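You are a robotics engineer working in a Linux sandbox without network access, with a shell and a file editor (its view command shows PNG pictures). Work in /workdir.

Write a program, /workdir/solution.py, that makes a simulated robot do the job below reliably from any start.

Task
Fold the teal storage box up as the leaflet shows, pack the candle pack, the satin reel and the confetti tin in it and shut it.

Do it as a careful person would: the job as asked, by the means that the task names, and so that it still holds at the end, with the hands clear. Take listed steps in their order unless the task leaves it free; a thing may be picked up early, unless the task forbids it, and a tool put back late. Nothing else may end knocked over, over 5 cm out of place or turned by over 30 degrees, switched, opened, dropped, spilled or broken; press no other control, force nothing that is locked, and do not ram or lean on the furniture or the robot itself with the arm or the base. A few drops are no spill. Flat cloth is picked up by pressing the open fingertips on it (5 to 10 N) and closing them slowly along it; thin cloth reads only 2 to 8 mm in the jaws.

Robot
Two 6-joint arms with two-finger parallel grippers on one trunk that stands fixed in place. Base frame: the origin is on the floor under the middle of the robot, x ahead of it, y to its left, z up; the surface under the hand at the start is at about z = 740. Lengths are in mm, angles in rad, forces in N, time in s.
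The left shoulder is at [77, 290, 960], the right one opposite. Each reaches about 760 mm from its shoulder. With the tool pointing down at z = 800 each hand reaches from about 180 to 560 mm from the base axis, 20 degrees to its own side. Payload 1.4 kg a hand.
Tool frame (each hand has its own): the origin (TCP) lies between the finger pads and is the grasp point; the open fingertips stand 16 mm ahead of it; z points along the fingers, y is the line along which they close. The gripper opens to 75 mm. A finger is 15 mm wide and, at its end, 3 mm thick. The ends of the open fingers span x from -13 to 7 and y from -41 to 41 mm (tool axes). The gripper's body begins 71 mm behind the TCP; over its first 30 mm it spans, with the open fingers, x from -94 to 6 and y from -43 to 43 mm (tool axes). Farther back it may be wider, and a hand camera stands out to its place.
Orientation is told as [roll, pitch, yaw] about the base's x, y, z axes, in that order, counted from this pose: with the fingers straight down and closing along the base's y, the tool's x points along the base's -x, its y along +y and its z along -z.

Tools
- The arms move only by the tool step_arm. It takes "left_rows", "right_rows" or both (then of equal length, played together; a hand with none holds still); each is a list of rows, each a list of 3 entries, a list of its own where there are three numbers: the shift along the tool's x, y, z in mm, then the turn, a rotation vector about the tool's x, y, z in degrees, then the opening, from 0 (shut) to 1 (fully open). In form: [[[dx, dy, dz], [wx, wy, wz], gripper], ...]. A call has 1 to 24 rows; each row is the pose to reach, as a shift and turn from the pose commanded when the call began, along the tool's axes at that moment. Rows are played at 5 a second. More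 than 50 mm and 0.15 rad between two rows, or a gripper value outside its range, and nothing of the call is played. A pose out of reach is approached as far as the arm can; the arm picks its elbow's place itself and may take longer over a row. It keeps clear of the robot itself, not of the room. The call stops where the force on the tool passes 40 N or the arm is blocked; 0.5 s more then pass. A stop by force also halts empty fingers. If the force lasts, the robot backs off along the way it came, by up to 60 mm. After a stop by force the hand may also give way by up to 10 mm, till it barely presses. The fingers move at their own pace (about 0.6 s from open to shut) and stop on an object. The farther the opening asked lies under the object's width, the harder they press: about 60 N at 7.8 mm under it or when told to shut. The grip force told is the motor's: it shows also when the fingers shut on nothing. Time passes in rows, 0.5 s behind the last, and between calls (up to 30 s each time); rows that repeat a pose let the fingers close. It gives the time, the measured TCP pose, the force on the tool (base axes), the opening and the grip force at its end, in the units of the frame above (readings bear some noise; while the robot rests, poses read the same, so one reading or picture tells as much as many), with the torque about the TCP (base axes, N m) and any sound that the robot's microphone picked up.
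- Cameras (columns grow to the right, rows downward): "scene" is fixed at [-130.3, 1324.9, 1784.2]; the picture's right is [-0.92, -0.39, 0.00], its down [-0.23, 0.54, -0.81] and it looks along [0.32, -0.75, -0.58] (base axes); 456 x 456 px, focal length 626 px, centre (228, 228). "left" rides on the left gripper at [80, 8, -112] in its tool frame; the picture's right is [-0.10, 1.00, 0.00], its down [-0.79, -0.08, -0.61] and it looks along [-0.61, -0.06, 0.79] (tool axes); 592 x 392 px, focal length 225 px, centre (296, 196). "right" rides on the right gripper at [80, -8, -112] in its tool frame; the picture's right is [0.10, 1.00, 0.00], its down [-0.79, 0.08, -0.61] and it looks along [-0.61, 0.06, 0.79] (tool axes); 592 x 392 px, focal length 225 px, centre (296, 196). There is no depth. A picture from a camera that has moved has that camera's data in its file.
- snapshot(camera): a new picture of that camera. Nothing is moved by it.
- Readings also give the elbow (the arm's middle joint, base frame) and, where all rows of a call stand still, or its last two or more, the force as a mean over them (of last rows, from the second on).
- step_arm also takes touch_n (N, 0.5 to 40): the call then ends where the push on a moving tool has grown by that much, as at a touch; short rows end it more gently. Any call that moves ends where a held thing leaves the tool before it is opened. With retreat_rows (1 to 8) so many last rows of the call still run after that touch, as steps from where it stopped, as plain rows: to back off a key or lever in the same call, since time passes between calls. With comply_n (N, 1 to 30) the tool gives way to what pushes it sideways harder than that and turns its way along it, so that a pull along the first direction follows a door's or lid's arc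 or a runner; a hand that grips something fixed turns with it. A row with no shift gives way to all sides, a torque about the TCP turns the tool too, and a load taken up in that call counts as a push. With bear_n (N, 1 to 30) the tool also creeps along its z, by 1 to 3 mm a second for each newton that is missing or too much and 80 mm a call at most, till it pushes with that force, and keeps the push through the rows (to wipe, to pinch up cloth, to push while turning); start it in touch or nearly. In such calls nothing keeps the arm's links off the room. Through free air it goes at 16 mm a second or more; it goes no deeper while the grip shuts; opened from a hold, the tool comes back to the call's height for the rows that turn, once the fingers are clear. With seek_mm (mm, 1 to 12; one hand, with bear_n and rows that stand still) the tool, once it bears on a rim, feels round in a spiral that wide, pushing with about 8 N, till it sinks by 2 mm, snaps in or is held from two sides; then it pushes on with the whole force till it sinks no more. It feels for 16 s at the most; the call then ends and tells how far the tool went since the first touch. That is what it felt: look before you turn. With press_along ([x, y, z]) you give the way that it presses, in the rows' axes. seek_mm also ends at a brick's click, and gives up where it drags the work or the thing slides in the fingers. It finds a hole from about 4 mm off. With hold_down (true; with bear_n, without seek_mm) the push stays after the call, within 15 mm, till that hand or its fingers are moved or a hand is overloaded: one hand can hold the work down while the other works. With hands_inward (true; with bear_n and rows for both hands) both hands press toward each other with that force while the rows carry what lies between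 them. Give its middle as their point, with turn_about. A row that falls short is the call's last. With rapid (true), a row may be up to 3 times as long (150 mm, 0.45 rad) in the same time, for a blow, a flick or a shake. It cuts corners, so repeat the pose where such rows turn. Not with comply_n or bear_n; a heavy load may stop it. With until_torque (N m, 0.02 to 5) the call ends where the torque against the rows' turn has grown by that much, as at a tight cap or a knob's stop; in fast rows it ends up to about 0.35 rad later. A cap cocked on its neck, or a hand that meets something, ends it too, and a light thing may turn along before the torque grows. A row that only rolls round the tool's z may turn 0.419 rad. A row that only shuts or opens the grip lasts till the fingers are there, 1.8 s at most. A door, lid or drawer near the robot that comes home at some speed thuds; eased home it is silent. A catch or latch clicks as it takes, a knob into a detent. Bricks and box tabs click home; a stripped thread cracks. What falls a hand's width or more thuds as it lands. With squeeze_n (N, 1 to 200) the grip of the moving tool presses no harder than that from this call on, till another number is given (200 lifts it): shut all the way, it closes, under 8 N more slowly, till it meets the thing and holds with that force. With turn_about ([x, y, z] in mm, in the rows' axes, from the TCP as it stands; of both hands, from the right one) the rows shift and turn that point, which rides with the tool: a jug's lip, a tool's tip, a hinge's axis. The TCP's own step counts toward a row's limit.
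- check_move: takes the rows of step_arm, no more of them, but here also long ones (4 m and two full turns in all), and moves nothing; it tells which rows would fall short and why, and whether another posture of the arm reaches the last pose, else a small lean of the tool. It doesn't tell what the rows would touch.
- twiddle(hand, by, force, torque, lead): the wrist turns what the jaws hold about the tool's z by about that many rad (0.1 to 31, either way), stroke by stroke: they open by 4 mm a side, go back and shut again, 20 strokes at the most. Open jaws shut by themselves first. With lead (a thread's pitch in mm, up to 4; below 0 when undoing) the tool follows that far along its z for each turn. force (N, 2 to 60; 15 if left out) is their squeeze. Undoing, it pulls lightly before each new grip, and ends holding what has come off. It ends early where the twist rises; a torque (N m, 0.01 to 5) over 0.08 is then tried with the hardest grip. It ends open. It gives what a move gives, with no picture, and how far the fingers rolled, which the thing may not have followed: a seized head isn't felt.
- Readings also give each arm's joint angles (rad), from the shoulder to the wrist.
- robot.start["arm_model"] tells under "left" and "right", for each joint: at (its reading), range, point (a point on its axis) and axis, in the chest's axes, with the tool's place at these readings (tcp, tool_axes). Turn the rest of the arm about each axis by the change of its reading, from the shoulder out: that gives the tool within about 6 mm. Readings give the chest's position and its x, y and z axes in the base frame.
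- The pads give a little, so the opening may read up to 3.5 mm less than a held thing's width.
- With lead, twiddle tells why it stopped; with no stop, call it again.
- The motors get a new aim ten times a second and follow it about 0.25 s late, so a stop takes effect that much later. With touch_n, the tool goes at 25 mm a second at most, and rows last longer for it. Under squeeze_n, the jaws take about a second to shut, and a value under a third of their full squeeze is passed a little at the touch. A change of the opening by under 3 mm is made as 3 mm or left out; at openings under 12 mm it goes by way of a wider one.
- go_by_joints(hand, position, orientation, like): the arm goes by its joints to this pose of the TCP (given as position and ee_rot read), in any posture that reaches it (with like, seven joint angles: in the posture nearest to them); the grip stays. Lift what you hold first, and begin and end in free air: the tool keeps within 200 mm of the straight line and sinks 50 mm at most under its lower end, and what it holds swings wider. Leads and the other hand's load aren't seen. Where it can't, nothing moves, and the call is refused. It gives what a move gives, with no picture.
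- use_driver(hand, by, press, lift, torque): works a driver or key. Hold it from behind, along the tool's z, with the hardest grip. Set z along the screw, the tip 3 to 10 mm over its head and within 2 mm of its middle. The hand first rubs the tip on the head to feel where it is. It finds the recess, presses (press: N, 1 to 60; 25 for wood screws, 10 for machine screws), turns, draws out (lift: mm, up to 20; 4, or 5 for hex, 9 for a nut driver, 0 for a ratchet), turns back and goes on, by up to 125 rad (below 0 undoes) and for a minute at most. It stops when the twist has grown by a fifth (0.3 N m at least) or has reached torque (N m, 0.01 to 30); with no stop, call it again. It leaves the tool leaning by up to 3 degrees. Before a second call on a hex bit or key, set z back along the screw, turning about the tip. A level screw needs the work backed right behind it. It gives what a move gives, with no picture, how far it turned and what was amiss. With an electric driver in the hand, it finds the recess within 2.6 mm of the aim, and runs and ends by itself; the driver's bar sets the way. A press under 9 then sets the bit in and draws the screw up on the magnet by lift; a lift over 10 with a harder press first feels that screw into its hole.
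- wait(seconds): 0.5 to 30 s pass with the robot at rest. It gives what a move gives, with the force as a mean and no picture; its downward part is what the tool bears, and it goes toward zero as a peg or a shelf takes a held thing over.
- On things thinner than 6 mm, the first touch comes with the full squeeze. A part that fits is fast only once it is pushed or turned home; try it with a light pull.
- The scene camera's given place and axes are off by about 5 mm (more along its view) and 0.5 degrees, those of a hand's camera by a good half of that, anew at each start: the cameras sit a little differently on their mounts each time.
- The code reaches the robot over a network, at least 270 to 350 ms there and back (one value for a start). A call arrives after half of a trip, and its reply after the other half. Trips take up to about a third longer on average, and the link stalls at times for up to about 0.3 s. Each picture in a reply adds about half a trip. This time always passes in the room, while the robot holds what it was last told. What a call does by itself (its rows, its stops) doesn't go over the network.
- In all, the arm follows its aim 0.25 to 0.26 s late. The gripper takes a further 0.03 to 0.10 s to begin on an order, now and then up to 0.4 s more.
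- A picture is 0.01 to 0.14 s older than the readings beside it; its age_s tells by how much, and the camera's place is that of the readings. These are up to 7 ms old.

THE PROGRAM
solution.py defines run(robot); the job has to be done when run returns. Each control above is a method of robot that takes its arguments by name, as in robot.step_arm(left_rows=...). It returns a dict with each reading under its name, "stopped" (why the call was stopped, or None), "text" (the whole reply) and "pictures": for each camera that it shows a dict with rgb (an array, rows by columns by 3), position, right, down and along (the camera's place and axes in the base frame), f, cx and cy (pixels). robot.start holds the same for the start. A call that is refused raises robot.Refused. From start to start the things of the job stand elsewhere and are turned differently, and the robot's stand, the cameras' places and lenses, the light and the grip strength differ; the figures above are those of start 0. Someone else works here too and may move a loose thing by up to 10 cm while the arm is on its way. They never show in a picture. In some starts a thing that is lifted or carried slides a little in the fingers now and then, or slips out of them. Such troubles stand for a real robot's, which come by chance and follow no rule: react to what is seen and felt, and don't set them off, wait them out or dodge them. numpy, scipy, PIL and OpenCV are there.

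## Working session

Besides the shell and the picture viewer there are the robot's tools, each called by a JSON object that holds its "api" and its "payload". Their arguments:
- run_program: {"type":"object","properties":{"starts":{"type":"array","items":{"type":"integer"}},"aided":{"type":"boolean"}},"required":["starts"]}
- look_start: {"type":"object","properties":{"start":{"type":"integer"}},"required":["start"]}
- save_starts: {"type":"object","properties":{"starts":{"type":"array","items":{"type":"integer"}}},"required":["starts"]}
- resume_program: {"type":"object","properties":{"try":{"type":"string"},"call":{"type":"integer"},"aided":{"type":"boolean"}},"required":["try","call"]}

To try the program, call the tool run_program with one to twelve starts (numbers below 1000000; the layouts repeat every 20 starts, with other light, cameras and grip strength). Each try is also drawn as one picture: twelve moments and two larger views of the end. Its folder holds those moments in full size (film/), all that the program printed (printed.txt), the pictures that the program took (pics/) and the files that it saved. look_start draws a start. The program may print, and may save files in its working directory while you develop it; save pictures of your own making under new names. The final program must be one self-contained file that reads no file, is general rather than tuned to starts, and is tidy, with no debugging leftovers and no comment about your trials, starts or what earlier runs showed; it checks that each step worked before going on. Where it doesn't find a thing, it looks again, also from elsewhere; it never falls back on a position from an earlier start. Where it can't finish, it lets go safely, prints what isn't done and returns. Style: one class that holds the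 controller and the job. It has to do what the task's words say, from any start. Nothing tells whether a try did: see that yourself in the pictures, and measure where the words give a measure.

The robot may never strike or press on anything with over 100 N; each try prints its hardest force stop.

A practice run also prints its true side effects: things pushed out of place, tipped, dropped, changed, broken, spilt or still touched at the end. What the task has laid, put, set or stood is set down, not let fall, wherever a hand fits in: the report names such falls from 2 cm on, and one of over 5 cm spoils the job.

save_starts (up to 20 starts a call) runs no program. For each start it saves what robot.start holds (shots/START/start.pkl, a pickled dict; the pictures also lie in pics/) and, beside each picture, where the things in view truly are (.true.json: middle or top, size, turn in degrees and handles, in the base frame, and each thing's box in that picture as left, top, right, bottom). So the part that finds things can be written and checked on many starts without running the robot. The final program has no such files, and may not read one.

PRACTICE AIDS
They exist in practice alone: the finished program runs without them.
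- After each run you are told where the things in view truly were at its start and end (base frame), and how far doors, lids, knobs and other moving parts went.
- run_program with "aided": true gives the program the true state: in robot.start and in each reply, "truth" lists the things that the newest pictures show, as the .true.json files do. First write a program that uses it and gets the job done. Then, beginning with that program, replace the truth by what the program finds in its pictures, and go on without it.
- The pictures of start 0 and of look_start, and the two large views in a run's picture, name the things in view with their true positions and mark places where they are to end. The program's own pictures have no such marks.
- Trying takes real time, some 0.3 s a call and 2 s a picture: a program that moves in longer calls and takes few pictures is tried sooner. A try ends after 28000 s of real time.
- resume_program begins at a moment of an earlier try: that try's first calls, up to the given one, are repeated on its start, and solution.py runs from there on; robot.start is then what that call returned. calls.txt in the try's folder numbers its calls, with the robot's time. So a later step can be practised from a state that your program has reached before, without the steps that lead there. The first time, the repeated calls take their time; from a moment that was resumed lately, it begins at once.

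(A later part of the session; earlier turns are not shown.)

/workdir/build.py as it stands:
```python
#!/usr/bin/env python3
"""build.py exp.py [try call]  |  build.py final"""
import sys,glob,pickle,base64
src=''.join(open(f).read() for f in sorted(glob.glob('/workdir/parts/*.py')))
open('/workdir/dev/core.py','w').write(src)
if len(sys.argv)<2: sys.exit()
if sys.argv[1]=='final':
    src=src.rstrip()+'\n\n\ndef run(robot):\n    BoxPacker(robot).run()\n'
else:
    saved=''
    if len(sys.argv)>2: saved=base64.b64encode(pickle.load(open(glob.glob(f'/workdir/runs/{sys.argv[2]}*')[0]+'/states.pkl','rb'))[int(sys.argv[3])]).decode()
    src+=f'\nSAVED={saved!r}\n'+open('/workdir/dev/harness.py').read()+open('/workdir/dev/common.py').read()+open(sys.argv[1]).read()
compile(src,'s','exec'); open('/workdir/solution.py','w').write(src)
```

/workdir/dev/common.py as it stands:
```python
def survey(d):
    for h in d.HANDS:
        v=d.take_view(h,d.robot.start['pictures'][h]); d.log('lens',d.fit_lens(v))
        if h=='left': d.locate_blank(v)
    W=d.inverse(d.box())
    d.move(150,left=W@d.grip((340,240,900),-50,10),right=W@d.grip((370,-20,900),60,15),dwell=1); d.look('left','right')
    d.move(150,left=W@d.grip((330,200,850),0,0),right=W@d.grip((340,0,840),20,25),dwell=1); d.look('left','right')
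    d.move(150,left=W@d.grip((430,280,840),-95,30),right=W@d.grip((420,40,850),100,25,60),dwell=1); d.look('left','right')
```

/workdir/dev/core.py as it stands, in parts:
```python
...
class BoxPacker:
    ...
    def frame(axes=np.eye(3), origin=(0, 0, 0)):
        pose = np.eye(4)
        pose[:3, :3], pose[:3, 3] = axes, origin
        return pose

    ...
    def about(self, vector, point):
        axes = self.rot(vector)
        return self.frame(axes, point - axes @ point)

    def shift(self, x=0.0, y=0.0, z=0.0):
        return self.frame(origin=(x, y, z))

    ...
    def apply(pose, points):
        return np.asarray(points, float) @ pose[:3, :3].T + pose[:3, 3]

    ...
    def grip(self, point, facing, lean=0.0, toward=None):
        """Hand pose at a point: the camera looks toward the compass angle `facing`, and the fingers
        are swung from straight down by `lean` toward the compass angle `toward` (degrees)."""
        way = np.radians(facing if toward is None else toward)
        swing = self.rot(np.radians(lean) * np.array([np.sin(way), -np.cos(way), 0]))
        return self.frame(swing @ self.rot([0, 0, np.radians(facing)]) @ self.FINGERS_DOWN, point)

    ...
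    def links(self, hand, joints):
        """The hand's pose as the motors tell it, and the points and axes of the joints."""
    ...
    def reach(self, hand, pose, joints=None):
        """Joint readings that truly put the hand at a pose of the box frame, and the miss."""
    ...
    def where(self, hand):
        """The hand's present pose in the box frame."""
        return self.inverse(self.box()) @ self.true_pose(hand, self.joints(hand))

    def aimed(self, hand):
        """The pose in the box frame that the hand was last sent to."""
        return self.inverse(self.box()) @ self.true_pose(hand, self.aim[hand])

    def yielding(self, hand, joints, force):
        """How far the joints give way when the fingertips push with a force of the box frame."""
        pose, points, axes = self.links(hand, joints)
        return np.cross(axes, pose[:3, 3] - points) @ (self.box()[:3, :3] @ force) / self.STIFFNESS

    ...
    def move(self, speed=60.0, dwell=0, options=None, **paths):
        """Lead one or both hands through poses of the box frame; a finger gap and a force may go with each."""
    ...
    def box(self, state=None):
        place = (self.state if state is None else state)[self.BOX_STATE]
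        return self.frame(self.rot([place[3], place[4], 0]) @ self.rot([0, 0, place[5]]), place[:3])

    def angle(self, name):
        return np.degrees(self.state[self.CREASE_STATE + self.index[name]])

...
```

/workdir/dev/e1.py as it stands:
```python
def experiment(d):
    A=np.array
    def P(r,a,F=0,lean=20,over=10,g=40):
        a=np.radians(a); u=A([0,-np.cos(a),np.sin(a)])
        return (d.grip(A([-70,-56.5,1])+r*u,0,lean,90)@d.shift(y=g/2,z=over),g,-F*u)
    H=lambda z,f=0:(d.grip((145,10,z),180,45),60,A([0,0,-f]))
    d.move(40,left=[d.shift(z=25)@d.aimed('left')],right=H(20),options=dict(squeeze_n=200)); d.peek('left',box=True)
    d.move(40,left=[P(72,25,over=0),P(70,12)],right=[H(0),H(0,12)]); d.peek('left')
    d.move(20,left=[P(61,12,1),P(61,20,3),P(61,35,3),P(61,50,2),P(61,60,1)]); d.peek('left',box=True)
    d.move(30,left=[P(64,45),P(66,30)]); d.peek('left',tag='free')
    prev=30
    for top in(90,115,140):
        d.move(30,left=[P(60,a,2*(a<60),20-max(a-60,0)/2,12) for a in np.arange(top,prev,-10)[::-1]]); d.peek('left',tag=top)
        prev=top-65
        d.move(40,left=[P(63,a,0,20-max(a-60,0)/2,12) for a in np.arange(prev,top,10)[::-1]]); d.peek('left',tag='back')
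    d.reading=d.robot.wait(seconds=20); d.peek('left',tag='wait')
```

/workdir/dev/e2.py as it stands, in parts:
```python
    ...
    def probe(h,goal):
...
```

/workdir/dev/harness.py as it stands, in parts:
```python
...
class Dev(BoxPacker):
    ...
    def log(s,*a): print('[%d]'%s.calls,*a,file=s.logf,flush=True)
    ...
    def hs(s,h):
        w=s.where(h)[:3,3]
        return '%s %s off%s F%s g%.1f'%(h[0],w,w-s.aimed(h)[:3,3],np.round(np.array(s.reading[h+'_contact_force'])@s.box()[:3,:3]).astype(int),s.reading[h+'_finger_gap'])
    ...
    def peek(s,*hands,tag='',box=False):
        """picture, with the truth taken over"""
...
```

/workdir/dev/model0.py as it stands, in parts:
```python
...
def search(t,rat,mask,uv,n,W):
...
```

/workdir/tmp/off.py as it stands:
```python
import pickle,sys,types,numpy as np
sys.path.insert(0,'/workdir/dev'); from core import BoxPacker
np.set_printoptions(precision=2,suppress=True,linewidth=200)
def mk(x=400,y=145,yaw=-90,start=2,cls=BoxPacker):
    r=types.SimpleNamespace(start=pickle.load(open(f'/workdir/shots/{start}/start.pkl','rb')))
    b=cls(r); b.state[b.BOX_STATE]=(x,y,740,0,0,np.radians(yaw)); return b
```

```bash
cd /workdir && cat > tmp/col.py <<'E'
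from off import *
import re,collections
from scipy.optimize import least_squares
b=mk()
o=pickle.load(open('/workdir/runs/018_start2/probe.pkl','rb'))
def frames(h,q):
    pose,P,A=b.links(h,q); s=1 if h=='left' else -1
    y=A[3]; x=(P[3]-P[2]); x/=np.linalg.norm(x); F3=b.frame(np.c_[x,y,np.cross(x,y)],P[3])
    x=A[4]*s; F4=b.frame(np.c_[x,y,np.cross(x,y)],P[4])
    return np.array([pose,F4,F3])@np.diag([1,s,1,1])
D=[];sh=[]
for x in o:
    m=re.search(r'row (\d+): the arm would meet (the other arm|the robot).*?short by ([\d.]+) mm and ([\d.]+)',x['text']); h=x['hand']
    if m:
        i=int(m[1])-1
        if i<4: continue
        step=np.linalg.norm(x['ps'][i][:3,3]-x['ps'][i-1][:3,3]); t=min(float(m[3])/step,1.3); sh.append((float(m[3]),step,float(m[4])))
        q=x['qs'][i]*(1-t)+x['qs'][i-1]*t; kind=1 if 'other' in m[2] else 2
    else: q=x['qs'][-1]; kind=0
    Q=dict(x['q']); Q[h]=q
    D.append((kind,[frames(k,Q[k]) for k in b.HANDS],[x['gap'][k] for k in b.HANDS]))
print(np.percentile(sh,[0,10,50,90,100],axis=0))
kind=np.array([d[0] for d in D]); F=np.array([d[1] for d in D]); G=np.array([d[2] for d in D])
pickle.dump((kind,F,G),open('col.pkl','wb'))
# link, gapdep, sym, x,y,z,r
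S=[(0,1,1,0,2,-8,12),(0,1,1,-10,5,-35,22),(0,1,1,-22,10,-62,32),(0,0,1,-15,28,-88,35),(0,0,1,-72,28,-88,35),(0,0,0,-44,0,-125,50),(0,0,0,-44,0,-160,50),(0,0,0,-44,0,-195,50),(0,0,0,80,8,-135,40),(0,0,0,35,4,-135,25),
 (1,0,0,0,0,0,50),(1,0,0,30,0,0,45),(1,0,0,0,0,40,45),(2,0,1,0,12,0,48),(2,0,0,-50,0,0,45),(2,0,0,-100,0,0,45),(2,0,0,-150,0,0,45),(2,0,0,-200,0,0,45)]
S=np.array(S,float); p0=S[:,3:].copy(); sym=S[:,2]==1
def spheres(p):
    p=p.reshape(-1,4); p=np.r_[p,p[sym]*(1,-1,1,1)]; link=np.r_[S[:,0],S[sym,0]].astype(int); gd=np.r_[S[:,1],-S[sym,1]]
    loc=np.broadcast_to(p[:,:3],(len(F),2,len(p),3)).copy(); loc[...,1]+=G[:,:,None]/2*gd
    Fr=F[:,:,link]; return np.einsum('nhkij,nhkj->nhki',Fr[...,:3,:3],loc)+Fr[...,:3,3],p[:,3]
def dist(p):
    c,r=spheres(p[:-1]); d=np.linalg.norm(c[:,0,:,None]-c[:,1,None],axis=-1)-r[:,None]-r
    e=np.linalg.norm(np.maximum(np.abs(c-(0,0,814))-(168,430,30),0),axis=-1)-r-p[-1]
    return d.reshape(len(d),-1),e.reshape(len(e),-1),len(r)
def res(p,w=.12):
    d,e,_=dist(p); d=d.min(1); e=e.min(1)
    return np.r_[np.where(kind==1,d,np.minimum(d,0)),np.where(kind==2,e,np.minimum(e,0)),w*(p[:-1]-p0.ravel())]
p=np.r_[p0.ravel(),10]
r=res(p); print('init',r[:len(F)][kind==1].mean(),r[:len(F)][kind==1].std())
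for w in (.5,.25,.12): p=least_squares(res,p,args=(w,),loss='soft_l1',f_scale=3,max_nfev=25).x
r=res(p); n=len(F)
print(np.percentile(r[:n][kind==1],[0,5,25,50,75,95,100]),np.percentile(r[n:2*n][kind==2],[0,5,50,95,100]),r[:n][kind!=1].min(),r[n:2*n][kind!=2].min(),p[-1])
d,e,k=dist(p); a=d[kind==1].argmin(1); idx=np.r_[np.arange(len(S)),np.flatnonzero(sym)]
cnt=collections.Counter(idx[np.r_[a//k,a%k]]); c2=collections.Counter(idx[e[kind==2].argmin(1)%k])
for i,(s,q) in enumerate(zip(S,p[:-1].reshape(-1,4))): print(s[:3].astype(int),q.round(),cnt[i],c2[i])
E
cd tmp && time python3 col.py
```

```text
[[ 3.    9.27  0.  ]
 [ 4.   12.63  0.  ]
 [11.   15.38  0.  ]
 [18.   17.87  0.  ]
 [21.   20.44  0.  ]]
init -31.2731715615733 16.5907291529911
[-11.32  -4.91  -2.02   0.13   2.33   6.63  15.88] [-4.12 -2.21 -0.62 11.14 21.02] -5.259553176064934 -2.871822159220703 2.358057818445472
[0 1 1] [ 39.  57. -28.  -2.] 6 44
[0 1 1] [-15.  -8. -38.   3.] 5 0
[0 1 1] [-83.  15. -70.  12.] 101 1
[0 0 1] [-11.  42. -93.   6.] 9 2
[0 0 1] [-73.  63. -82. -15.] 2 0
[0 0 0] [ -45.    3. -135.    1.] 0 0
[0 0 0] [ -45.    5. -167.   35.] 58 1
[0 0 0] [ -41.   -2. -205.   33.] 10 1
[0 0 0] [  81.    3. -138.    9.] 2 0
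[0 0 0] [  88.   12. -123.   16.] 16 16
[1 0 0] [31. -2.  1. 33.] 151 0
[1 0 0] [ 63. -20.  81.   1.] 10 0
[1 0 0] [16. -3. 35. 27.] 18 0
[2 0 1] [ 6. 19.  0. 32.] 29 0
[2 0 0] [-48.   3.  13.  39.] 3 0
[2 0 0] [-101.   10.    5.   30.] 0 0
[2 0 0] [-151.    2.    2.   42.] 0 0
[2 0 0] [-200.    0.    0.   45.] 0 0
real	1m30.437s
user	1m20.360s
sys	0m15.825s
```

```bash
cd /workdir/tmp && python3 - <<'E'
s=open('col.py').read()
a=s.index('S=[(0,1,1'); b=s.index('S=np.array')
s=s[:a]+'''S=[(0,1,1,0,2,-6,7),(0,1,1,-10,2,-33,13),(0,1,1,-10,10,-62,16),(0,1,1,-45,10,-72,14),(0,0,1,-10,30,-88,15),(0,0,1,-82,30,-88,15),(0,1,1,-83,5,-80,12),(0,0,0,-44,0,-125,33),(0,0,0,-44,0,-165,33),(0,0,0,-44,0,-200,33),(0,0,1,88,8,-130,22),(0,0,0,35,4,-135,10),
 (1,0,0,0,0,0,33),(1,0,0,30,0,0,33),(1,0,0,0,0,40,30),(2,0,1,0,15,0,34),(2,0,0,-50,0,0,33),(2,0,0,-100,0,0,33),(2,0,0,-150,0,0,33)]
'''+s[b:]
s=s.replace('for w in (.5,.25,.12)','for w in (.7,.4)').replace('p0.ravel(),10]','p0.ravel(),3]').replace('max_nfev=25','max_nfev=15')
s+='''
c,r_=spheres(p[:-1])
for i in np.flatnonzero(kind==2)[:60]:
    j=e[i].argmin(); print(idx[j%k],e[i].min().round(),c[i].reshape(-1,3)[j].round(),'tip',F[i,0,0,:3,3].round(),'j5',F[i,0,1,:3,3].round())
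'''
open('col.py','w').write(s)
E
python3 col.py; python3 -c "
import cv2
a=cv2.imread('/workdir/runs/010_start2/film/11_19s.png'); b=cv2.imread('/workdir/runs/010_start2/film/05_13s.png'); print(a.shape)
h,w=a.shape[:2]
import numpy as np
cv2.imwrite('a.png',cv2.resize(np.hstack([a[:int(h*.75),int(w*.3):],b[:int(h*.75),int(w*.3):]]),None,fx=2,fy=2,interpolation=cv2.INTER_CUBIC))"
```

```text
[[ 3.    9.27  0.  ]
 [ 4.   12.63  0.  ]
 [11.   15.38  0.  ]
 [18.   17.87  0.  ]
 [21.   20.44  0.  ]]
init -4.92968255287155 13.509062726302595
[-12.13  -5.17  -1.83   0.18   2.     6.03  11.35] [-7.89 -5.15  0.04 22.32 46.18] -4.705369361569179 -9.020262545278145 7.3668484370211464
[0 1 1] [-0.  0. -8.  6.] 9 10
[0 1 1] [ -4.   7. -37.   5.] 4 7
[0 1 1] [ -3.  20. -61.   3.] 6 19
[0 1 1] [-57.  23. -69.   6.] 23 1
[0 0 1] [ -9.  33. -89.   4.] 8 3
[0 0 1] [-83.  29. -91.   5.] 10 2
[0 1 1] [-90.  18. -69.   7.] 88 3
[0 0 0] [ -42.   -0. -135.   10.] 5 0
[0 0 0] [ -44.    6. -165.   34.] 43 0
[0 0 0] [ -42.    0. -202.   33.] 10 2
[0 0 1] [  95.    0. -124.    9.] 14 18
[0 0 0] [  35.    5. -134.    4.] 1 0
[1 0 0] [ 2.  2.  2. 31.] 8 0
[1 0 0] [33. -2.  5. 33.] 146 0
[1 0 0] [14.  2. 42. 33.] 17 0
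[2 0 1] [ 6. 15.  1. 35.] 26 0
[2 0 0] [-50.   1.   0.  32.] 2 0
[2 0 0] [-100.    1.    1.   32.] 0 0
[2 0 0] [-150.   -0.    0.   33.] 0 0
10 -5.0 [180.  88. 821.] tip [432. 116. 810.] j5 [501.  89. 996.]
9 -3.0 [187. -24. 877.] tip [275. 127. 768.] j5 [209. -46. 843.]
1 -1.0 [180. 291. 834.] tip [181. 289. 796.] j5 [255. 316. 979.]
2 -0.0 [171. 146. 853.] tip [213. 163. 807.] j5 [168.  58. 973.]
9 -4.0 [185.  34. 876.] tip [320. 164. 789.] j5 [216.   8. 857.]
6 -0.0 [169. 160. 858.] tip [215. 245. 796.] j5 [224. 169. 976.]
1 3.0 [182. 169. 853.] tip [205. 186. 828.] j5 [136.  51. 959.]
2 29.0 [198. 262. 869.] tip [229. 222. 831.] j5 [ 223.  323. 1002.]
4 -3.0 [174. 144. 850.] tip [207. 166. 763.] j5 [237.  98. 949.]
4 1.0 [177. 233. 852.] tip [207. 219. 762.] j5 [256. 225. 948.]
0 35.0 [216. 189. 836.] tip [222. 226. 826.] j5 [ 291.  214. 1014.]
1 12.0 [182. 159. 864.] tip [234. 153. 839.] j5 [ 191.   49. 1002.]
10 10.0 [115. 215. 871.] tip [245. 218. 783.] j5 [256. 274. 975.]
0 22.0 [203. 236. 841.] tip [206. 197. 843.] j5 [ 254.  234. 1033.]
2 -2.0 [176. 162. 828.] tip [179. 138. 769.] j5 [233. 120. 958.]
1 2.0 [182. 166. 844.] tip [194. 164. 808.] j5 [188. 110. 996.]
10 13.0 [138. 214. 874.] tip [246. 139. 789.] j5 [308. 271. 927.]
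5 0.0 [179. -20. 851.] tip [214.  62. 761.] j5 [228. -19. 943.]
2 1.0 [179. 110. 822.] tip [230. 172. 798.] j5 [226.  42. 951.]
10 22.0 [115. 277. 883.] tip [254. 212. 855.] j5 [248. 365. 984.]
6 0.0 [172. 289. 858.] tip [248. 188. 852.] j5 [ 182.  260. 1013.]
4 3.0 [181. 123. 851.] tip [259. 152. 804.] j5 [167.  67. 961.]
0 2.0 [183. 179. 842.] tip [218. 195. 841.] j5 [ 195.  201. 1040.]
0 -2.0 [180. 192. 840.] tip [183. 190. 832.] j5 [ 156.  178. 1030.]
2 1.0 [173. 220. 853.] tip [213. 214. 804.] j5 [ 183.  204. 1001.]
0 -4.0 [176. 135. 848.] tip [178. 131. 841.] j5 [ 185.  185. 1031.]
10 -2.0 [154. 114. 859.] tip [299. 111. 800.] j5 [260.  17. 972.]
10 1.0 [186.  45. 832.] tip [334.  93. 825.] j5 [254.  16. 986.]
5 -1.0 [177. 336. 852.] tip [220. 242. 779.] j5 [231. 315. 957.]
2 1.0 [179. 132. 836.] tip [187. 147. 774.] j5 [242. 123. 965.]
1 -4.0 [175.  63. 848.] tip [216.  81. 812.] j5 [250.  12. 997.]
2 2.0 [179. 124. 835.] tip [241. 177. 814.] j5 [225.  33. 953.]
2 -2.0 [176. 249. 843.] tip [209. 173. 833.] j5 [263. 310. 966.]
0 -5.0 [176.  53. 834.] tip [187.  90. 830.] j5 [ 232.   31. 1013.]
10 1.0 [150. 224. 862.] tip [261. 132. 804.] j5 [289. 208. 987.]
10 1.0 [132. 264. 862.] tip [259. 177. 831.] j5 [ 164.  147. 1006.]
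10 4.0 [169. 233. 865.] tip [284. 158. 792.] j5 [334. 300. 924.]
1 -1.0 [180. 296. 843.] tip [208. 251. 820.] j5 [273. 346. 983.]
2 4.0 [181. 135. 820.] tip [255. 173. 808.] j5 [188.  53. 954.]
1 1.0 [178. 187. 853.] tip [199. 241. 845.] j5 [221. 106. 991.]
10 -1.0 [131.  50. 860.] tip [240. 110. 765.] j5 [259.  87. 956.]
10 -6.0 [163. 204. 855.] tip [238.  82. 793.] j5 [232.  96. 992.]
10 -1.0 [112. 173. 860.] tip [225. 130. 762.] j5 [241.  79. 955.]
3 1.0 [179. 174. 853.] tip [225. 211. 781.] j5 [202. 195. 976.]
10 4.0 [189.  -8. 844.] tip [321.  67. 807.] j5 [249.  38. 982.]
2 -0.0 [177. 258. 849.] tip [251. 233. 818.] j5 [ 207.  232. 1007.]
2 2.0 [174. 124. 854.] tip [220. 155. 790.] j5 [243. 163. 989.]
2 0.0 [175. 264. 852.] tip [231. 207. 828.] j5 [ 231.  300. 1002.]
2 -3.0 [174.  17. 847.] tip [187.  73. 786.] j5 [246.  34. 972.]
0 2.0 [183. 181. 845.] tip [205. 149. 844.] j5 [ 156.  114. 1026.]
10 -1.0 [112. 288. 860.] tip [236. 260. 769.] j5 [256. 232. 967.]
2 -2.0 [176. 223. 827.] tip [185. 156. 778.] j5 [240. 168. 968.]
10 -5.0 [178. 175. 850.] tip [319. 120. 809.] j5 [250.  74. 992.]
10 2.0 [120. 258. 863.] tip [257. 190. 835.] j5 [150. 124. 992.]
0 -1.0 [180. 305. 836.] tip [213. 284. 836.] j5 [ 237.  356. 1020.]
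2 -5.0 [173.  76. 820.] tip [225. 103. 760.] j5 [264.  35. 944.]
2 -3.0 [175.  96. 838.] tip [245. 114. 796.] j5 [227.  17. 969.]
2 -3.0 [175. 263. 813.] tip [232. 239. 757.] j5 [263. 242. 949.]
2 1.0 [179. 127. 831.] tip [231.  76. 790.] j5 [241. 112. 978.]
0 -0.0 [181.  79. 841.] tip [219.  71. 837.] j5 [ 200.  -20. 1013.]
(400, 640, 3)
```

View /workdir/tmp/a.png

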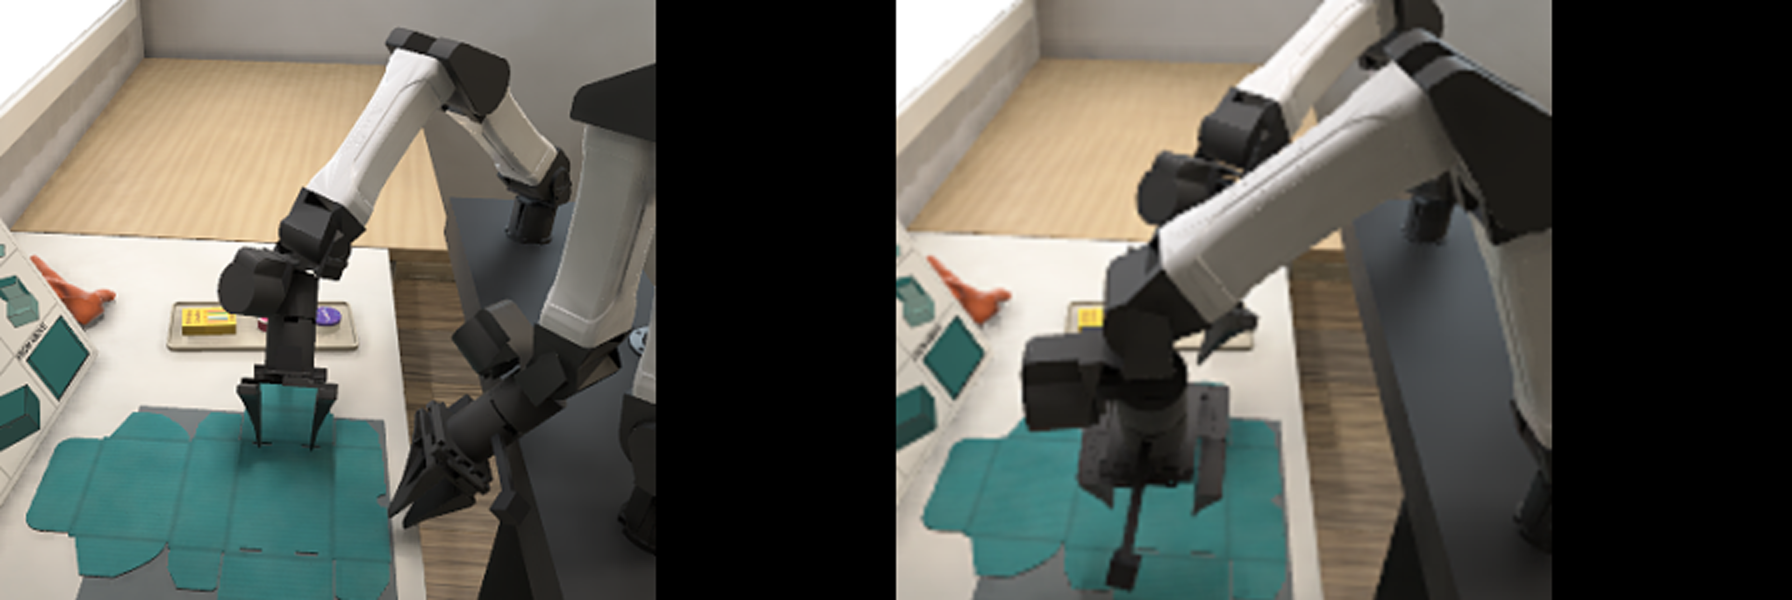

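```bash
cd /workdir && sed -i 's/d.grip((145,10,z),180,45),60/d.grip((70,-15,z),180,50),50/; s/d.grip(A(\[-70,/d.grip(A([-75,/' dev/e1.py && ./build.py dev/e1.py 016 29
```

```text
(no output)
```

{"api": "resume_program", "payload": {"try": "016_start2", "call": 29, "aided": true}}

```text
start 2: the program ran to its end; ended at 121 s after 22 calls; force stops 0; side effects: box is still touched; picture: runs/019_start2/film.png
truly, at the start (base frame, mm): teal storage box middle [401.0, 171.0, 741.0], turned -90.0 degrees; candle pack middle [532.0, -176.0, 753.0], turned -81.0 degrees; teal storage box inside top [405.0, 171.0, 743.0], turned -90.0 degrees; satin reel middle [438.0, -186.0, 754.0], turned -94.0 degrees; confetti tin middle [358.0, -194.0, 754.0], turned -74.0 degrees; teal storage box front wall middle [314.0, 170.0, 741.0], turned to 0.0 degrees (shut 90.0, open 0.0); teal storage box right front ear middle [316.0, 55.0, 741.0], turned to -0.0 degrees (shut 90.0, open 0.0); teal storage box right outer wall middle [402.0, 47.0, 741.0], turned to -0.0 degrees (shut 90.0, open 0.0); teal storage box right wall top middle [402.0, 13.0, 741.0], turned to 0.0 degrees (shut 90.0, open 0.0); teal storage box left front ear middle [315.0, 285.0, 741.0], turned to -0.0 degrees (shut 90.0, open 0.0); teal storage box right inner wall middle [402.0, -21.0, 741.0], turned to 0.0 degrees (shut 90.0, open 0.0); teal storage box back wall middle [488.0, 171.0, 741.0], turned to -0.0 degrees (shut 90.0, open 0.0); teal storage box right back ear middle [487.0, 56.0, 741.0], turned to 0.0 degrees (shut 90.0, open 0.0); teal storage box left outer wall middle [400.0, 295.0, 741.0], turned to -0.0 degrees (shut 90.0, open 0.0); parts tray middle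 [453.0, -184.0, 745.0], turned -84.0 degrees; teal storage box left wall top middle [400.0, 328.0, 741.0], turned to 0.0 degrees (shut 90.0, open 0.0)
truly, at the end (base frame, mm): teal storage box middle [408.0, 169.0, 741.0], turned -91.0 degrees; candle pack middle [532.0, -176.0, 753.0], turned -81.0 degrees; teal storage box inside top [412.0, 169.0, 743.0], turned -91.0 degrees; satin reel middle [438.0, -186.0, 754.0], turned -94.0 degrees; teal storage box right outer wall middle [406.0, 45.0, 742.0], turned to 0.0 degrees (shut 90.0, open 0.0); teal storage box left front ear middle [324.0, 285.0, 748.0], turned to 0.0 degrees (shut 90.0, open 0.0); teal storage box right front ear middle [321.0, 55.0, 748.0], turned to -0.0 degrees (shut 90.0, open 0.0); teal storage box right wall top middle [405.0, 11.0, 742.0], turned to -0.0 degrees (shut 90.0, open 0.0); teal storage box left outer wall middle [409.0, 293.0, 742.0], turned to 0.0 degrees (shut 90.0, open 0.0); teal storage box front wall middle [322.0, 170.0, 749.0], turned to 13.6 degrees (shut 90.0, open 0.0); teal storage box right back ear middle [492.0, 53.0, 742.0], turned to 0.0 degrees (shut 90.0, open 0.0); teal storage box right inner wall middle [405.0, -22.0, 742.0], turned to -0.0 degrees (shut 90.0, open 0.0); teal storage box left wall top middle [410.0, 327.0, 742.0], turned to -0.0 degrees (shut 90.0, open 0.0); teal storage box back wall middle [495.0, 168.0, 742.0], turned to 0.0 degrees (shut 90.0, open 0.0); teal storage box left inner wall middle [410.0, 360.0, 742.0], turned to -0.0 degrees (shut 90.0, open 0.0); teal storage box left back ear middle [495.0, 283.0, 742.0], turned to 0.0 degrees (shut 90.0, open 0.0)
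truly, parts that move: teal storage box front wall turns from 90 (shut) to 0 (open) degrees: 0 at the start, 0 to 14.3 on the way, 13.6 at the end; teal storage box right front ear turns from 90 (shut) to 0 (open) degrees: -0 at the start, -0 to -0 on the way, -0 at the end; teal storage box right outer wall turns from 90 (shut) to 0 (open) degrees: -0 at the start, -0 to -0 on the way, 0 at the end; teal storage box right wall top turns from 90 (shut) to 0 (open) degrees: 0 at the start, 0 to 0 on the way, -0 at the end; teal storage box left front ear turns from 90 (shut) to 0 (open) degrees: -0 at the start, -0 to -0 on the way, 0 at the end; teal storage box right inner wall turns from 90 (shut) to 0 (open) degrees: 0 at the start, 0 to 0 on the way, -0 at the end; teal storage box back wall turns from 90 (shut) to 0 (open) degrees: -0 at the start, -0.1 to -0 on the way, 0 at the end; teal storage box right back ear turns from 90 (shut) to 0 (open) degrees: 0 at the start, 0 to 0 on the way, 0 at the end
```

```bash
cd /workdir && ./L 0
```

```text
/workdir/runs/019_start2
[31]  box 406,170,742 y-90 t0 F=12 | l [-54.3 -89.1  40.8] off[ 0.8 -0.6 -1.9] F[-1 -4 -1] g74.9
[33]  box 406,170,741 y-90 t0 F=12 | l [ -75.3 -103.9   12.4] off[-0.3 -1.1 -0.6] F[-1 -1  2] g40.3
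[35]  box 408,169,741 y-91 t0 F=14 | l [-73.1 -68.3  50.6] off[ 1.8 -0.2 -0.7] F[-2 -4  0] g40.3
[37] free box 408,169,741 y-91 t0 F=14 | l [-75.9 -91.6  29.8] off[-0.9 -0.1 -1.7] F[-2 -1  3] g40.3
[39] 90 box 408,169,741 y-91 t0 F=14 | l [-75.1 -37.3  49.3] off[-0.1 -1.8 -1.4] F[-1 -4  0] g40.3
[41] back box 408,169,741 y-91 t0 F=13 | l [-75.6 -91.2  23.1] off[-0.6 -0.5 -0.1] F[ 0 -1  3] g40.3
[43] 115 box 408,169,741 y-91 t0 F=13 | l [-74.7 -14.3  40.6] off[ 0.3 -1.5 -0.3] F[-2 -5  1] g40.3
[45] back box 408,169,741 y-91 t0 F=13 | l [-75.3 -74.7  44.9] off[-0.3 -0.6  0.1] F[ 1  3 -1] g40.3
[47] 140 box 408,169,741 y-91 t0 F=13 | l [-74.9   3.8  21.8] off[ 0.1 -0.4  0.3] F[ 0 -6  1] g40.3
[49] back box 408,169,741 y-91 t0 F=13 | l [-75.4 -51.4  54.7] off[-0.4 -0.8  0.2] F[ 1  4 -1] g40.3
[51] wait box 408,169,741 y-91 t0 F=13 | l [-75.6 -52.2  54.6] off[-0.6 -1.6  0.1] F[ 1  2 -1] g40.3
[51] end 120.4 cpu 2
```

```bash
cd /workdir/tmp && cat >> off.py <<'E'
import cv2
# link(0 hand,1 j5,2 j4), gapdep, x,y,z,r
SPH=[(0,1,0,0,-8,7),(0,1,-4,5,-37,8),(0,1,-22,3,-37,6),(0,1,0,18,-63,8),(0,1,-28,18,-65,8),(0,1,-57,20,-69,8),(0,1,-90,18,-69,7),(0,0,-6,36,-89,10),(0,0,-83,34,-91,10),(0,0,-44,34,-91,10),
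     (0,0,-44,0,-125,30),(0,0,-44,0,-165,35),(0,0,-43,0,-202,33),(0,0,88,5,-130,19),(0,0,35,4,-134,8),(0,0,60,6,-134,8),(1,0,2,0,2,31),(1,0,33,0,5,33),(1,0,14,0,42,33),(2,0,6,15,0,35),(2,0,-50,0,0,32),(2,0,-100,0,0,32),(2,0,-150,0,0,32)]
SPH=np.array(SPH+[(l,-g,x,-y,z,r) for l,g,x,y,z,r in SPH if g or y],float)
def spheres(b,h,q,gap):
    pose,P,A=b.links(h,q); s=1 if h=='left' else -1
    y=A[3]; x=(P[3]-P[2]); x/=np.linalg.norm(x); F3=b.frame(np.c_[x,y,np.cross(x,y)],P[3])
    x=A[4]*s; F4=b.frame(np.c_[x,y,np.cross(x,y)],P[4])
    Fr=np.array([pose,F4,F3])[SPH[:,0].astype(int)]; loc=SPH[:,2:5].copy(); loc[:,1]+=SPH[:,1]*gap/2
    return np.einsum('kij,kj->ki',Fr[:,:3,:3],loc)+Fr[:,:3,3]
def plat(c): return (np.linalg.norm(np.maximum(np.abs(c-(0,0,814))-(170,430,32),0),axis=-1)-SPH[:,5]).min()
def table(c): return (c[:,2]-SPH[:,5])[SPH[:,4]<-50].min()-740
def arms(a,c): return (np.linalg.norm(a[:,None]-c,axis=-1)-SPH[:,5]-SPH[:,5:]).min()
def ik(b,h,g,q=None):
    if q is None:
        w=b.box()@g; p=(w@b.shift(-44,0,-185))[:3,3]-b.chain[h]['points'][0]; az=np.arctan2(p[1],p[0]); s=-1 if h=='left' else 1
        best=None
        for j6 in (0,1.4,-1.4):
            r=b.reach(h,g,np.array([s*az,.7,1.4,.9,1.57,j6]))
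            if best is None or r[1]<best[1]: best=r
            if r[1]<1: break
        return best
    return b.reach(h,g,q)
def margin(b,h,q):
    lo,hi=b.chain[h]['range'].T; m=np.minimum(q-lo,hi-q); return np.degrees(m.min()),m.argmin()+1
E
cat > r1.py <<'E'
from off import *
for yaw in (-120,-105,-90,-75,-60):
  b=mk(yaw=yaw)
  for h,facing in (('left',0),('left',180),('right',180)):
    out=[]
    for mu in (-45,-30,-15,0,15,30,45):
        q=None; why=''
        for roll in range(0,80,5):
            g=b.about([-np.radians(roll),0,0],np.array([0,-56.5,2.]))@b.grip((50,-87,2),facing,mu,0)
            q,m=ik(b,h,g,q); c=spheres(b,h,q,60)
            if m>1 or margin(b,h,q+b.yielding(h,q,np.array([0,0,-5.])))[0]<2: why='j%d'%margin(b,h,q)[1]; break
            if plat(c)<8: why='pl';break
            if table(c)<5: why='tb';break
        out.append('%3d%s'%(roll-5,why))
    print(yaw,h[0],'%3d'%facing,*out)
E
python3 r1.py
```

```text
-120 l   0  -5tb  10tb  40j4  40j4  40j4  40j4  35j4
-120 l 180  -5j6  35j4  40j4  40j4  40j4  10tb  -5tb
-120 r 180  55tb  60tb  60tb  -5j4  -5j3  -5j3  -5j3
-105 l   0  -5tb  10tb  35j4  35j4  40j4  45j4  45j4
-105 l 180  -5j6  -5j6  35j4  40j4  45j4  10tb  -5tb
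-105 r 180  55tb  60tb  40j3   5j4  -5j4  -5j3  -5j3
-90 l   0  -5tb  10tb  30j4  35j4  45j4  50j4  55j4
-90 l 180  -5j6  -5j6  -5j6  -5j6  50j4  10tb  -5tb
-90 r 180  55tb  45j3  25j4  10j4  -5j4  -5j3  -5j3
-75 l   0  -5j4   5j4  25j4  40j4  50j4  60j4  55tb
-75 l 180  -5j6  -5j6  -5j6  -5j6  -5j6  -5j6  -5j6
-75 r 180  40j4  30j4  20j4  10j4  -5j4  -5j4  -5j3
-60 l   0  -5j4  -5j4  20j4  40j4  55j4  60tb  55tb
-60 l 180  -5j6  -5j6  -5j6  -5j6  -5j6  -5j6  -5j6
-60 r 180  25j4  20j3  15j4  10j4   5j4  -5j4  -5j3
```

```bash
cd /workdir && cat > dev/e1.py <<'E'
def experiment(d):
    A=np.array; MU=35
    d.stiction['left']=A([3,11,6,7,7,5])*1e-3
    roll=lambda a,y=-56.5:d.about([-np.radians(a),0,0],A([0,y,1.4]))
    S=lambda dz,gap,fz,a=0:(roll(a)@d.about([np.radians(2),0,0],A([0,y0,1.4]))@d.grip((45,y0,2.5+dz),0,MU,0),gap,A([0,0,fz]))
    y0=-82.5
    d.move(80,left=S(20,75,0),right=d.grip((260,-20,90),180,40))
    for k in range(3):
        d.move(20,left=[S(6,75,0),S(-3,75,0)]); d.log(d.hs('left'))
        e=d.where('left')[1,3]+82.5
        if abs(e)<1.5: break
        y0-=e
    d.move(20,left=S(-2,75,-8)); d.peek('left')
    d.move(60,left=S(-2,40,-8),dwell=5,options=dict(squeeze_n=8)); d.peek('left',box=True)
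    y0=d.where('left')[1,3]
    d.move(30,left=[S(-1,40,-7,a) for a in (10,20,30)]); d.peek('left')
    d.move(30,left=[S(-1,40,-4,a) for a in (40,50)]); d.peek('left')
    d.move(35,left=[S(2,72,0,50)],options=dict(squeeze_n=30)); d.peek('left','right',tag='open',box=True)
    def G(a,r,gap,turn=None,F=0):
        p=d.apply(roll(a),(45,-56.5-r,1.4)); g=roll((a if turn is None else turn)-90)@d.grip((0,0,0),0,25,0); g[:3,3]=p
        return (g,gap,A([0,0,-F]))
    a0=d.angle('front')
    d.move(60,left=[d.shift(z=40)@d.aimed('left'),G(a0+15,75,50,70),G(a0+3,68,50,60),G(a0+3,40,40,60)]); d.peek('left')
    d.move(30,left=[G(45,37,14,60),G(60,35,0)],dwell=3); d.peek('left',box=True)
    prev=60
    for top in(90,115,135):
        d.move(40,left=[G(a,35,0,F=2) for a in np.arange(top,prev,-10)[::-1]]); d.peek('left','right',tag=top)
        prev=top-25
        d.move(40,left=[G(prev,42,70)]); d.peek('left',tag='back',box=True)
        if top<135: d.move(40,left=[G(prev,35,0)],dwell=3)
    d.reading=d.robot.wait(seconds=20); d.peek('left',tag='wait')
E
./build.py dev/e1.py 013 12
```

```text
(no output)
```

{"api": "resume_program", "payload": {"try": "013_start2", "call": 12, "aided": true}}

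```text
start 2: the program ran to its end; ended at 50 s after 14 calls; force stops 1, the hardest at 40 N; side effects: none; picture: runs/020_start2/film.png
truly, at the start (base frame, mm): teal storage box middle [401.0, 171.0, 741.0], turned -90.0 degrees; candle pack middle [532.0, -176.0, 753.0], turned -81.0 degrees; teal storage box inside top [405.0, 171.0, 743.0], turned -90.0 degrees; satin reel middle [438.0, -186.0, 754.0], turned -94.0 degrees; confetti tin middle [358.0, -194.0, 754.0], turned -74.0 degrees; teal storage box front wall middle [314.0, 170.0, 741.0], turned to 0.0 degrees (shut 90.0, open 0.0); teal storage box right front ear middle [316.0, 55.0, 741.0], turned to -0.0 degrees (shut 90.0, open 0.0); teal storage box right outer wall middle [402.0, 47.0, 741.0], turned to -0.0 degrees (shut 90.0, open 0.0); teal storage box right wall top middle [402.0, 13.0, 741.0], turned to 0.0 degrees (shut 90.0, open 0.0); teal storage box left front ear middle [315.0, 285.0, 741.0], turned to -0.0 degrees (shut 90.0, open 0.0); teal storage box right inner wall middle [402.0, -21.0, 741.0], turned to 0.0 degrees (shut 90.0, open 0.0); teal storage box back wall middle [488.0, 171.0, 741.0], turned to -0.0 degrees (shut 90.0, open 0.0); teal storage box right back ear middle [487.0, 56.0, 741.0], turned to 0.0 degrees (shut 90.0, open 0.0); teal storage box left outer wall middle [400.0, 295.0, 741.0], turned to -0.0 degrees (shut 90.0, open 0.0); parts tray middle [453.0, -184.0, 745.0], turned -84.0 degrees; teal storage box left wall top middle [400.0, 328.0, 741.0], turned to 0.0 degrees (shut 90.0, open 0.0)
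truly, at the end (base frame, mm): teal storage box middle [398.0, 170.0, 742.0], turned -90.0 degrees; candle pack middle [532.0, -176.0, 753.0], turned -81.0 degrees; teal storage box inside top [402.0, 170.0, 743.0], turned -90.0 degrees; satin reel middle [438.0, -186.0, 754.0], turned -94.0 degrees; confetti tin middle [358.0, -194.0, 754.0], turned -74.0 degrees; teal storage box front wall middle [312.0, 170.0, 742.0], turned to 0.1 degrees (shut 90.0, open 0.0); teal storage box right front ear middle [313.0, 55.0, 742.0], turned to 0.0 degrees (shut 90.0, open 0.0); teal storage box right inner wall middle [399.0, -21.0, 742.0], turned to -0.0 degrees (shut 90.0, open 0.0); teal storage box right wall top middle [399.0, 12.0, 742.0], turned to -0.0 degrees (shut 90.0, open 0.0); parts tray middle [453.0, -184.0, 745.0], turned -84.0 degrees; teal storage box left front ear middle [313.0, 285.0, 742.0], turned to 0.0 degrees (shut 90.0, open 0.0); teal storage box right outer wall middle [399.0, 46.0, 742.0], turned to 0.0 degrees (shut 90.0, open 0.0); teal storage box left outer wall middle [398.0, 294.0, 742.0], turned to 0.0 degrees (shut 90.0, open 0.0); teal storage box right back ear middle [484.0, 55.0, 742.0], turned to 0.0 degrees (shut 90.0, open 0.0); teal storage box back wall middle [486.0, 170.0, 742.0], turned to -0.0 degrees (shut 90.0, open 0.0); teal storage box left wall top middle [398.0, 328.0, 742.0], turned to -0.0 degrees (shut 90.0, open 0.0)
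truly, parts that move: teal storage box front wall turns from 90 (shut) to 0 (open) degrees: 0 at the start, 0 to 0.1 on the way, 0.1 at the end; teal storage box right front ear turns from 90 (shut) to 0 (open) degrees: -0 at the start, -0 to -0 on the way, 0 at the end; teal storage box right outer wall turns from 90 (shut) to 0 (open) degrees: -0 at the start, -0 to -0 on the way, 0 at the end; teal storage box right wall top turns from 90 (shut) to 0 (open) degrees: 0 at the start, 0 to 0 on the way, -0 at the end; teal storage box left front ear turns from 90 (shut) to 0 (open) degrees: -0 at the start, -0 to -0 on the way, 0 at the end; teal storage box right inner wall turns from 90 (shut) to 0 (open) degrees: 0 at the start, 0 to 0 on the way, -0 at the end; teal storage box back wall turns from 90 (shut) to 0 (open) degrees: -0 at the start, -0 to -0 on the way, -0 at the end; teal storage box right back ear turns from 90 (shut) to 0 (open) degrees: 0 at the start, 0 to 0 on the way, 0 at the end
```

```bash
cd /workdir && ./L 0
```

```text
/workdir/runs/020_start2
[14] l [ 45.  -83.7   4.3] off[ 0.  -1.3  4.8] F[-2 -3 10] g74.9
[16]  box 401,171,741 y-90 t0 | l [ 44.2 -84.7   3.9] off[-0.8 -2.3  3.4] F[ 1 -3 10] g74.9
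[18]  box 400,170,741 y-90 t0 | l [ 44.5 -84.5   4. ] off[-0.3 -2.6  3.5] F[ 0  0 10] g67.9
[20]  box 398,170,742 y-90 t0 | l [ 44.4 -74.8  15.8] off[-0.6  5.9  0.3] F[-2 -3  9] g41.3
[22]  box 398,170,742 y-90 t0 | l [ 45.9 -71.9  23.3] off[0.9 2.5 0.4] F[-2 -5  7] g41.3
[25] open box 398,170,742 y-90 t0 | l [ 45.8 -77.   36.5] off[ 0.8 -6.9 11.6] F[-1 -1  2] g71.5 | r [261.  -18.5  88.7] off[ 1.5 -1.9 -1.3] F[-2  2  0] g59.3
[26] !! stopped in row 18 (left hand): the force on the tool passed its limit at 40 N (the readings are from after the stop); the commanded pose is now the measured one ['stops so far: 1, the hardest at 40 N', 'stopped in row 18 (left hand): the force on the tool passed its limit at 40 N (the readings are from after the stop); the commanded pose is now the measured one']
[26] d.move(60,left=[d.shift(z=40)@d.aimed('left'),G(a0+15,75,50,70),G(a0+3,68,50,60),G(a0+3,40,40,60)]); d.peek('left') / self.play({h: t + t[-1:] * dwell for h, t in tracks.items()}, **(options or {})) / s.keep(); return super().play(*a,**k) / self.step(rows, options) / r=super().step(*a,**k); s.keep(); return r / raise RuntimeError(f"a move fell short: {self.reading['stopped'] or 'out of reach'}") / RuntimeError: a move fell short: stopped in row 18 (left hand): the force on the tool passed its limit at 40 N (the readings are from after the stop);
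[26] end 49.8 cpu 1
```

```bash
cd /workdir && python3 - <<'E'
s=open('dev/e1.py').read()
s=s.replace("(45,y0,2.5+dz)","(45,y0,5+dz)")
s=s.replace("""    d.move(20,left=S(-2,75,-8)); d.peek('left')
    d.move(60,left=S(-2,40,-8),dwell=5,options=dict(squeeze_n=8)); d.peek('left',box=True)
""","""    d.move(20,left=S(-2,75,-6)); d.peek('left')
    for n in (9,12,16):
        d.move(60,left=S(-2,40,-6),dwell=5,options=dict(squeeze_n=n)); d.log(n,d.hs('left'))
        if d.reading['left_finger_gap']<61: break
    assert d.reading['left_finger_gap']>54
""")
s=s.replace("    a0=d.angle('front')\n","    a0=d.angle('front'); assert a0>14\n")
open('dev/e1.py','w').write(s)
E
./build.py dev/e1.py 013 12
```

```text
(no output)
```

{"api": "resume_program", "payload": {"try": "013_start2", "call": 12, "aided": true}}

```text
start 2: the program ran to its end; ended at 33 s after 5 calls; force stops 0; side effects: box front is still touched; picture: runs/021_start2/film.png
truly, at the start (base frame, mm): teal storage box middle [401.0, 171.0, 741.0], turned -90.0 degrees; candle pack middle [532.0, -176.0, 753.0], turned -81.0 degrees; teal storage box inside top [405.0, 171.0, 743.0], turned -90.0 degrees; satin reel middle [438.0, -186.0, 754.0], turned -94.0 degrees; confetti tin middle [358.0, -194.0, 754.0], turned -74.0 degrees; teal storage box front wall middle [314.0, 170.0, 741.0], turned to 0.0 degrees (shut 90.0, open 0.0); teal storage box right front ear middle [316.0, 55.0, 741.0], turned to -0.0 degrees (shut 90.0, open 0.0); teal storage box right outer wall middle [402.0, 47.0, 741.0], turned to -0.0 degrees (shut 90.0, open 0.0); teal storage box right wall top middle [402.0, 13.0, 741.0], turned to 0.0 degrees (shut 90.0, open 0.0); teal storage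 box left front ear middle [315.0, 285.0, 741.0], turned to -0.0 degrees (shut 90.0, open 0.0); teal storage box right inner wall middle [402.0, -21.0, 741.0], turned to 0.0 degrees (shut 90.0, open 0.0); teal storage box back wall middle [488.0, 171.0, 741.0], turned to -0.0 degrees (shut 90.0, open 0.0); teal storage box right back ear middle [487.0, 56.0, 741.0], turned to 0.0 degrees (shut 90.0, open 0.0); teal storage box left outer wall middle [400.0, 295.0, 741.0], turned to -0.0 degrees (shut 90.0, open 0.0); parts tray middle [453.0, -184.0, 745.0], turned -84.0 degrees; teal storage box left wall top middle [400.0, 328.0, 741.0], turned to 0.0 degrees (shut 90.0, open 0.0)
truly, at the end (base frame, mm): teal storage box middle [402.0, 171.0, 742.0], turned -90.0 degrees; candle pack middle [532.0, -176.0, 753.0], turned -81.0 degrees; teal storage box inside top [406.0, 171.0, 743.0], turned -90.0 degrees; satin reel middle [438.0, -186.0, 754.0], turned -94.0 degrees; confetti tin middle [358.0, -194.0, 754.0], turned -74.0 degrees; teal storage box front wall middle [316.0, 170.0, 742.0], turned to 1.3 degrees (shut 90.0, open 0.0); teal storage box right front ear middle [317.0, 55.0, 742.0], turned to 0.0 degrees (shut 90.0, open 0.0); teal storage box right outer wall middle [403.0, 47.0, 742.0], turned to 0.1 degrees (shut 90.0, open 0.0); teal storage box right inner wall middle [404.0, -20.0, 742.0], turned to -0.0 degrees (shut 90.0, open 0.0); teal storage box left front ear middle [316.0, 285.0, 742.0], turned to 0.0 degrees (shut 90.0, open 0.0); teal storage box right wall top middle [403.0, 13.0, 742.0], turned to -0.0 degrees (shut 90.0, open 0.0); parts tray middle [453.0, -184.0, 745.0], turned -84.0 degrees; teal storage box back wall middle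 [489.0, 171.0, 742.0], turned to -0.0 degrees (shut 90.0, open 0.0); teal storage box left outer wall middle [401.0, 295.0, 742.0], turned to 0.1 degrees (shut 90.0, open 0.0); teal storage box right back ear middle [489.0, 56.0, 742.0], turned to 0.0 degrees (shut 90.0, open 0.0); teal storage box left wall top middle [401.0, 329.0, 742.0], turned to -0.0 degrees (shut 90.0, open 0.0)
truly, parts that move: teal storage box front wall turns from 90 (shut) to 0 (open) degrees: 0 at the start, 0 to 1.3 on the way, 1.3 at the end; teal storage box right front ear turns from 90 (shut) to 0 (open) degrees: -0 at the start, -0 to -0 on the way, 0 at the end; teal storage box right outer wall turns from 90 (shut) to 0 (open) degrees: -0 at the start, -0 to 0.1 on the way, 0.1 at the end; teal storage box right wall top turns from 90 (shut) to 0 (open) degrees: 0 at the start, 0 to 0 on the way, -0 at the end; teal storage box left front ear turns from 90 (shut) to 0 (open) degrees: -0 at the start, -0 to -0 on the way, 0 at the end; teal storage box right inner wall turns from 90 (shut) to 0 (open) degrees: 0 at the start, 0 to 0 on the way, -0 at the end; teal storage box back wall turns from 90 (shut) to 0 (open) degrees: -0 at the start, -0 to -0 on the way, -0 at the end; teal storage box right back ear turns from 90 (shut) to 0 (open) degrees: 0 at the start, 0 to 0 on the way, 0 at the end
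```

```bash
cd /workdir && ./L 0
```

```text
/workdir/runs/021_start2
[14] l [ 45.2 -83.    4.6] off[ 0.2 -0.5  2.6] F[ 0 -2  6] g74.9
[16]  box 401,170,741 y-90 t0 | l [ 45.1 -83.9   4.4] off[ 0.1 -1.4  1.4] F[1 0 7] g74.9
[17] 9 l [ 44.5 -89.2   5. ] off[-0.5 -6.6  2. ] F[1 0 8] g53.0
[17] assert d.reading['left_finger_gap']>54 / AssertionError
[17] end 32.7 cpu 1
```

```bash
cd /workdir && sed -i "s/gap'\]>54/gap']>48/" dev/e1.py && ./build.py dev/e1.py 013 12
```

```text
(no output)
```

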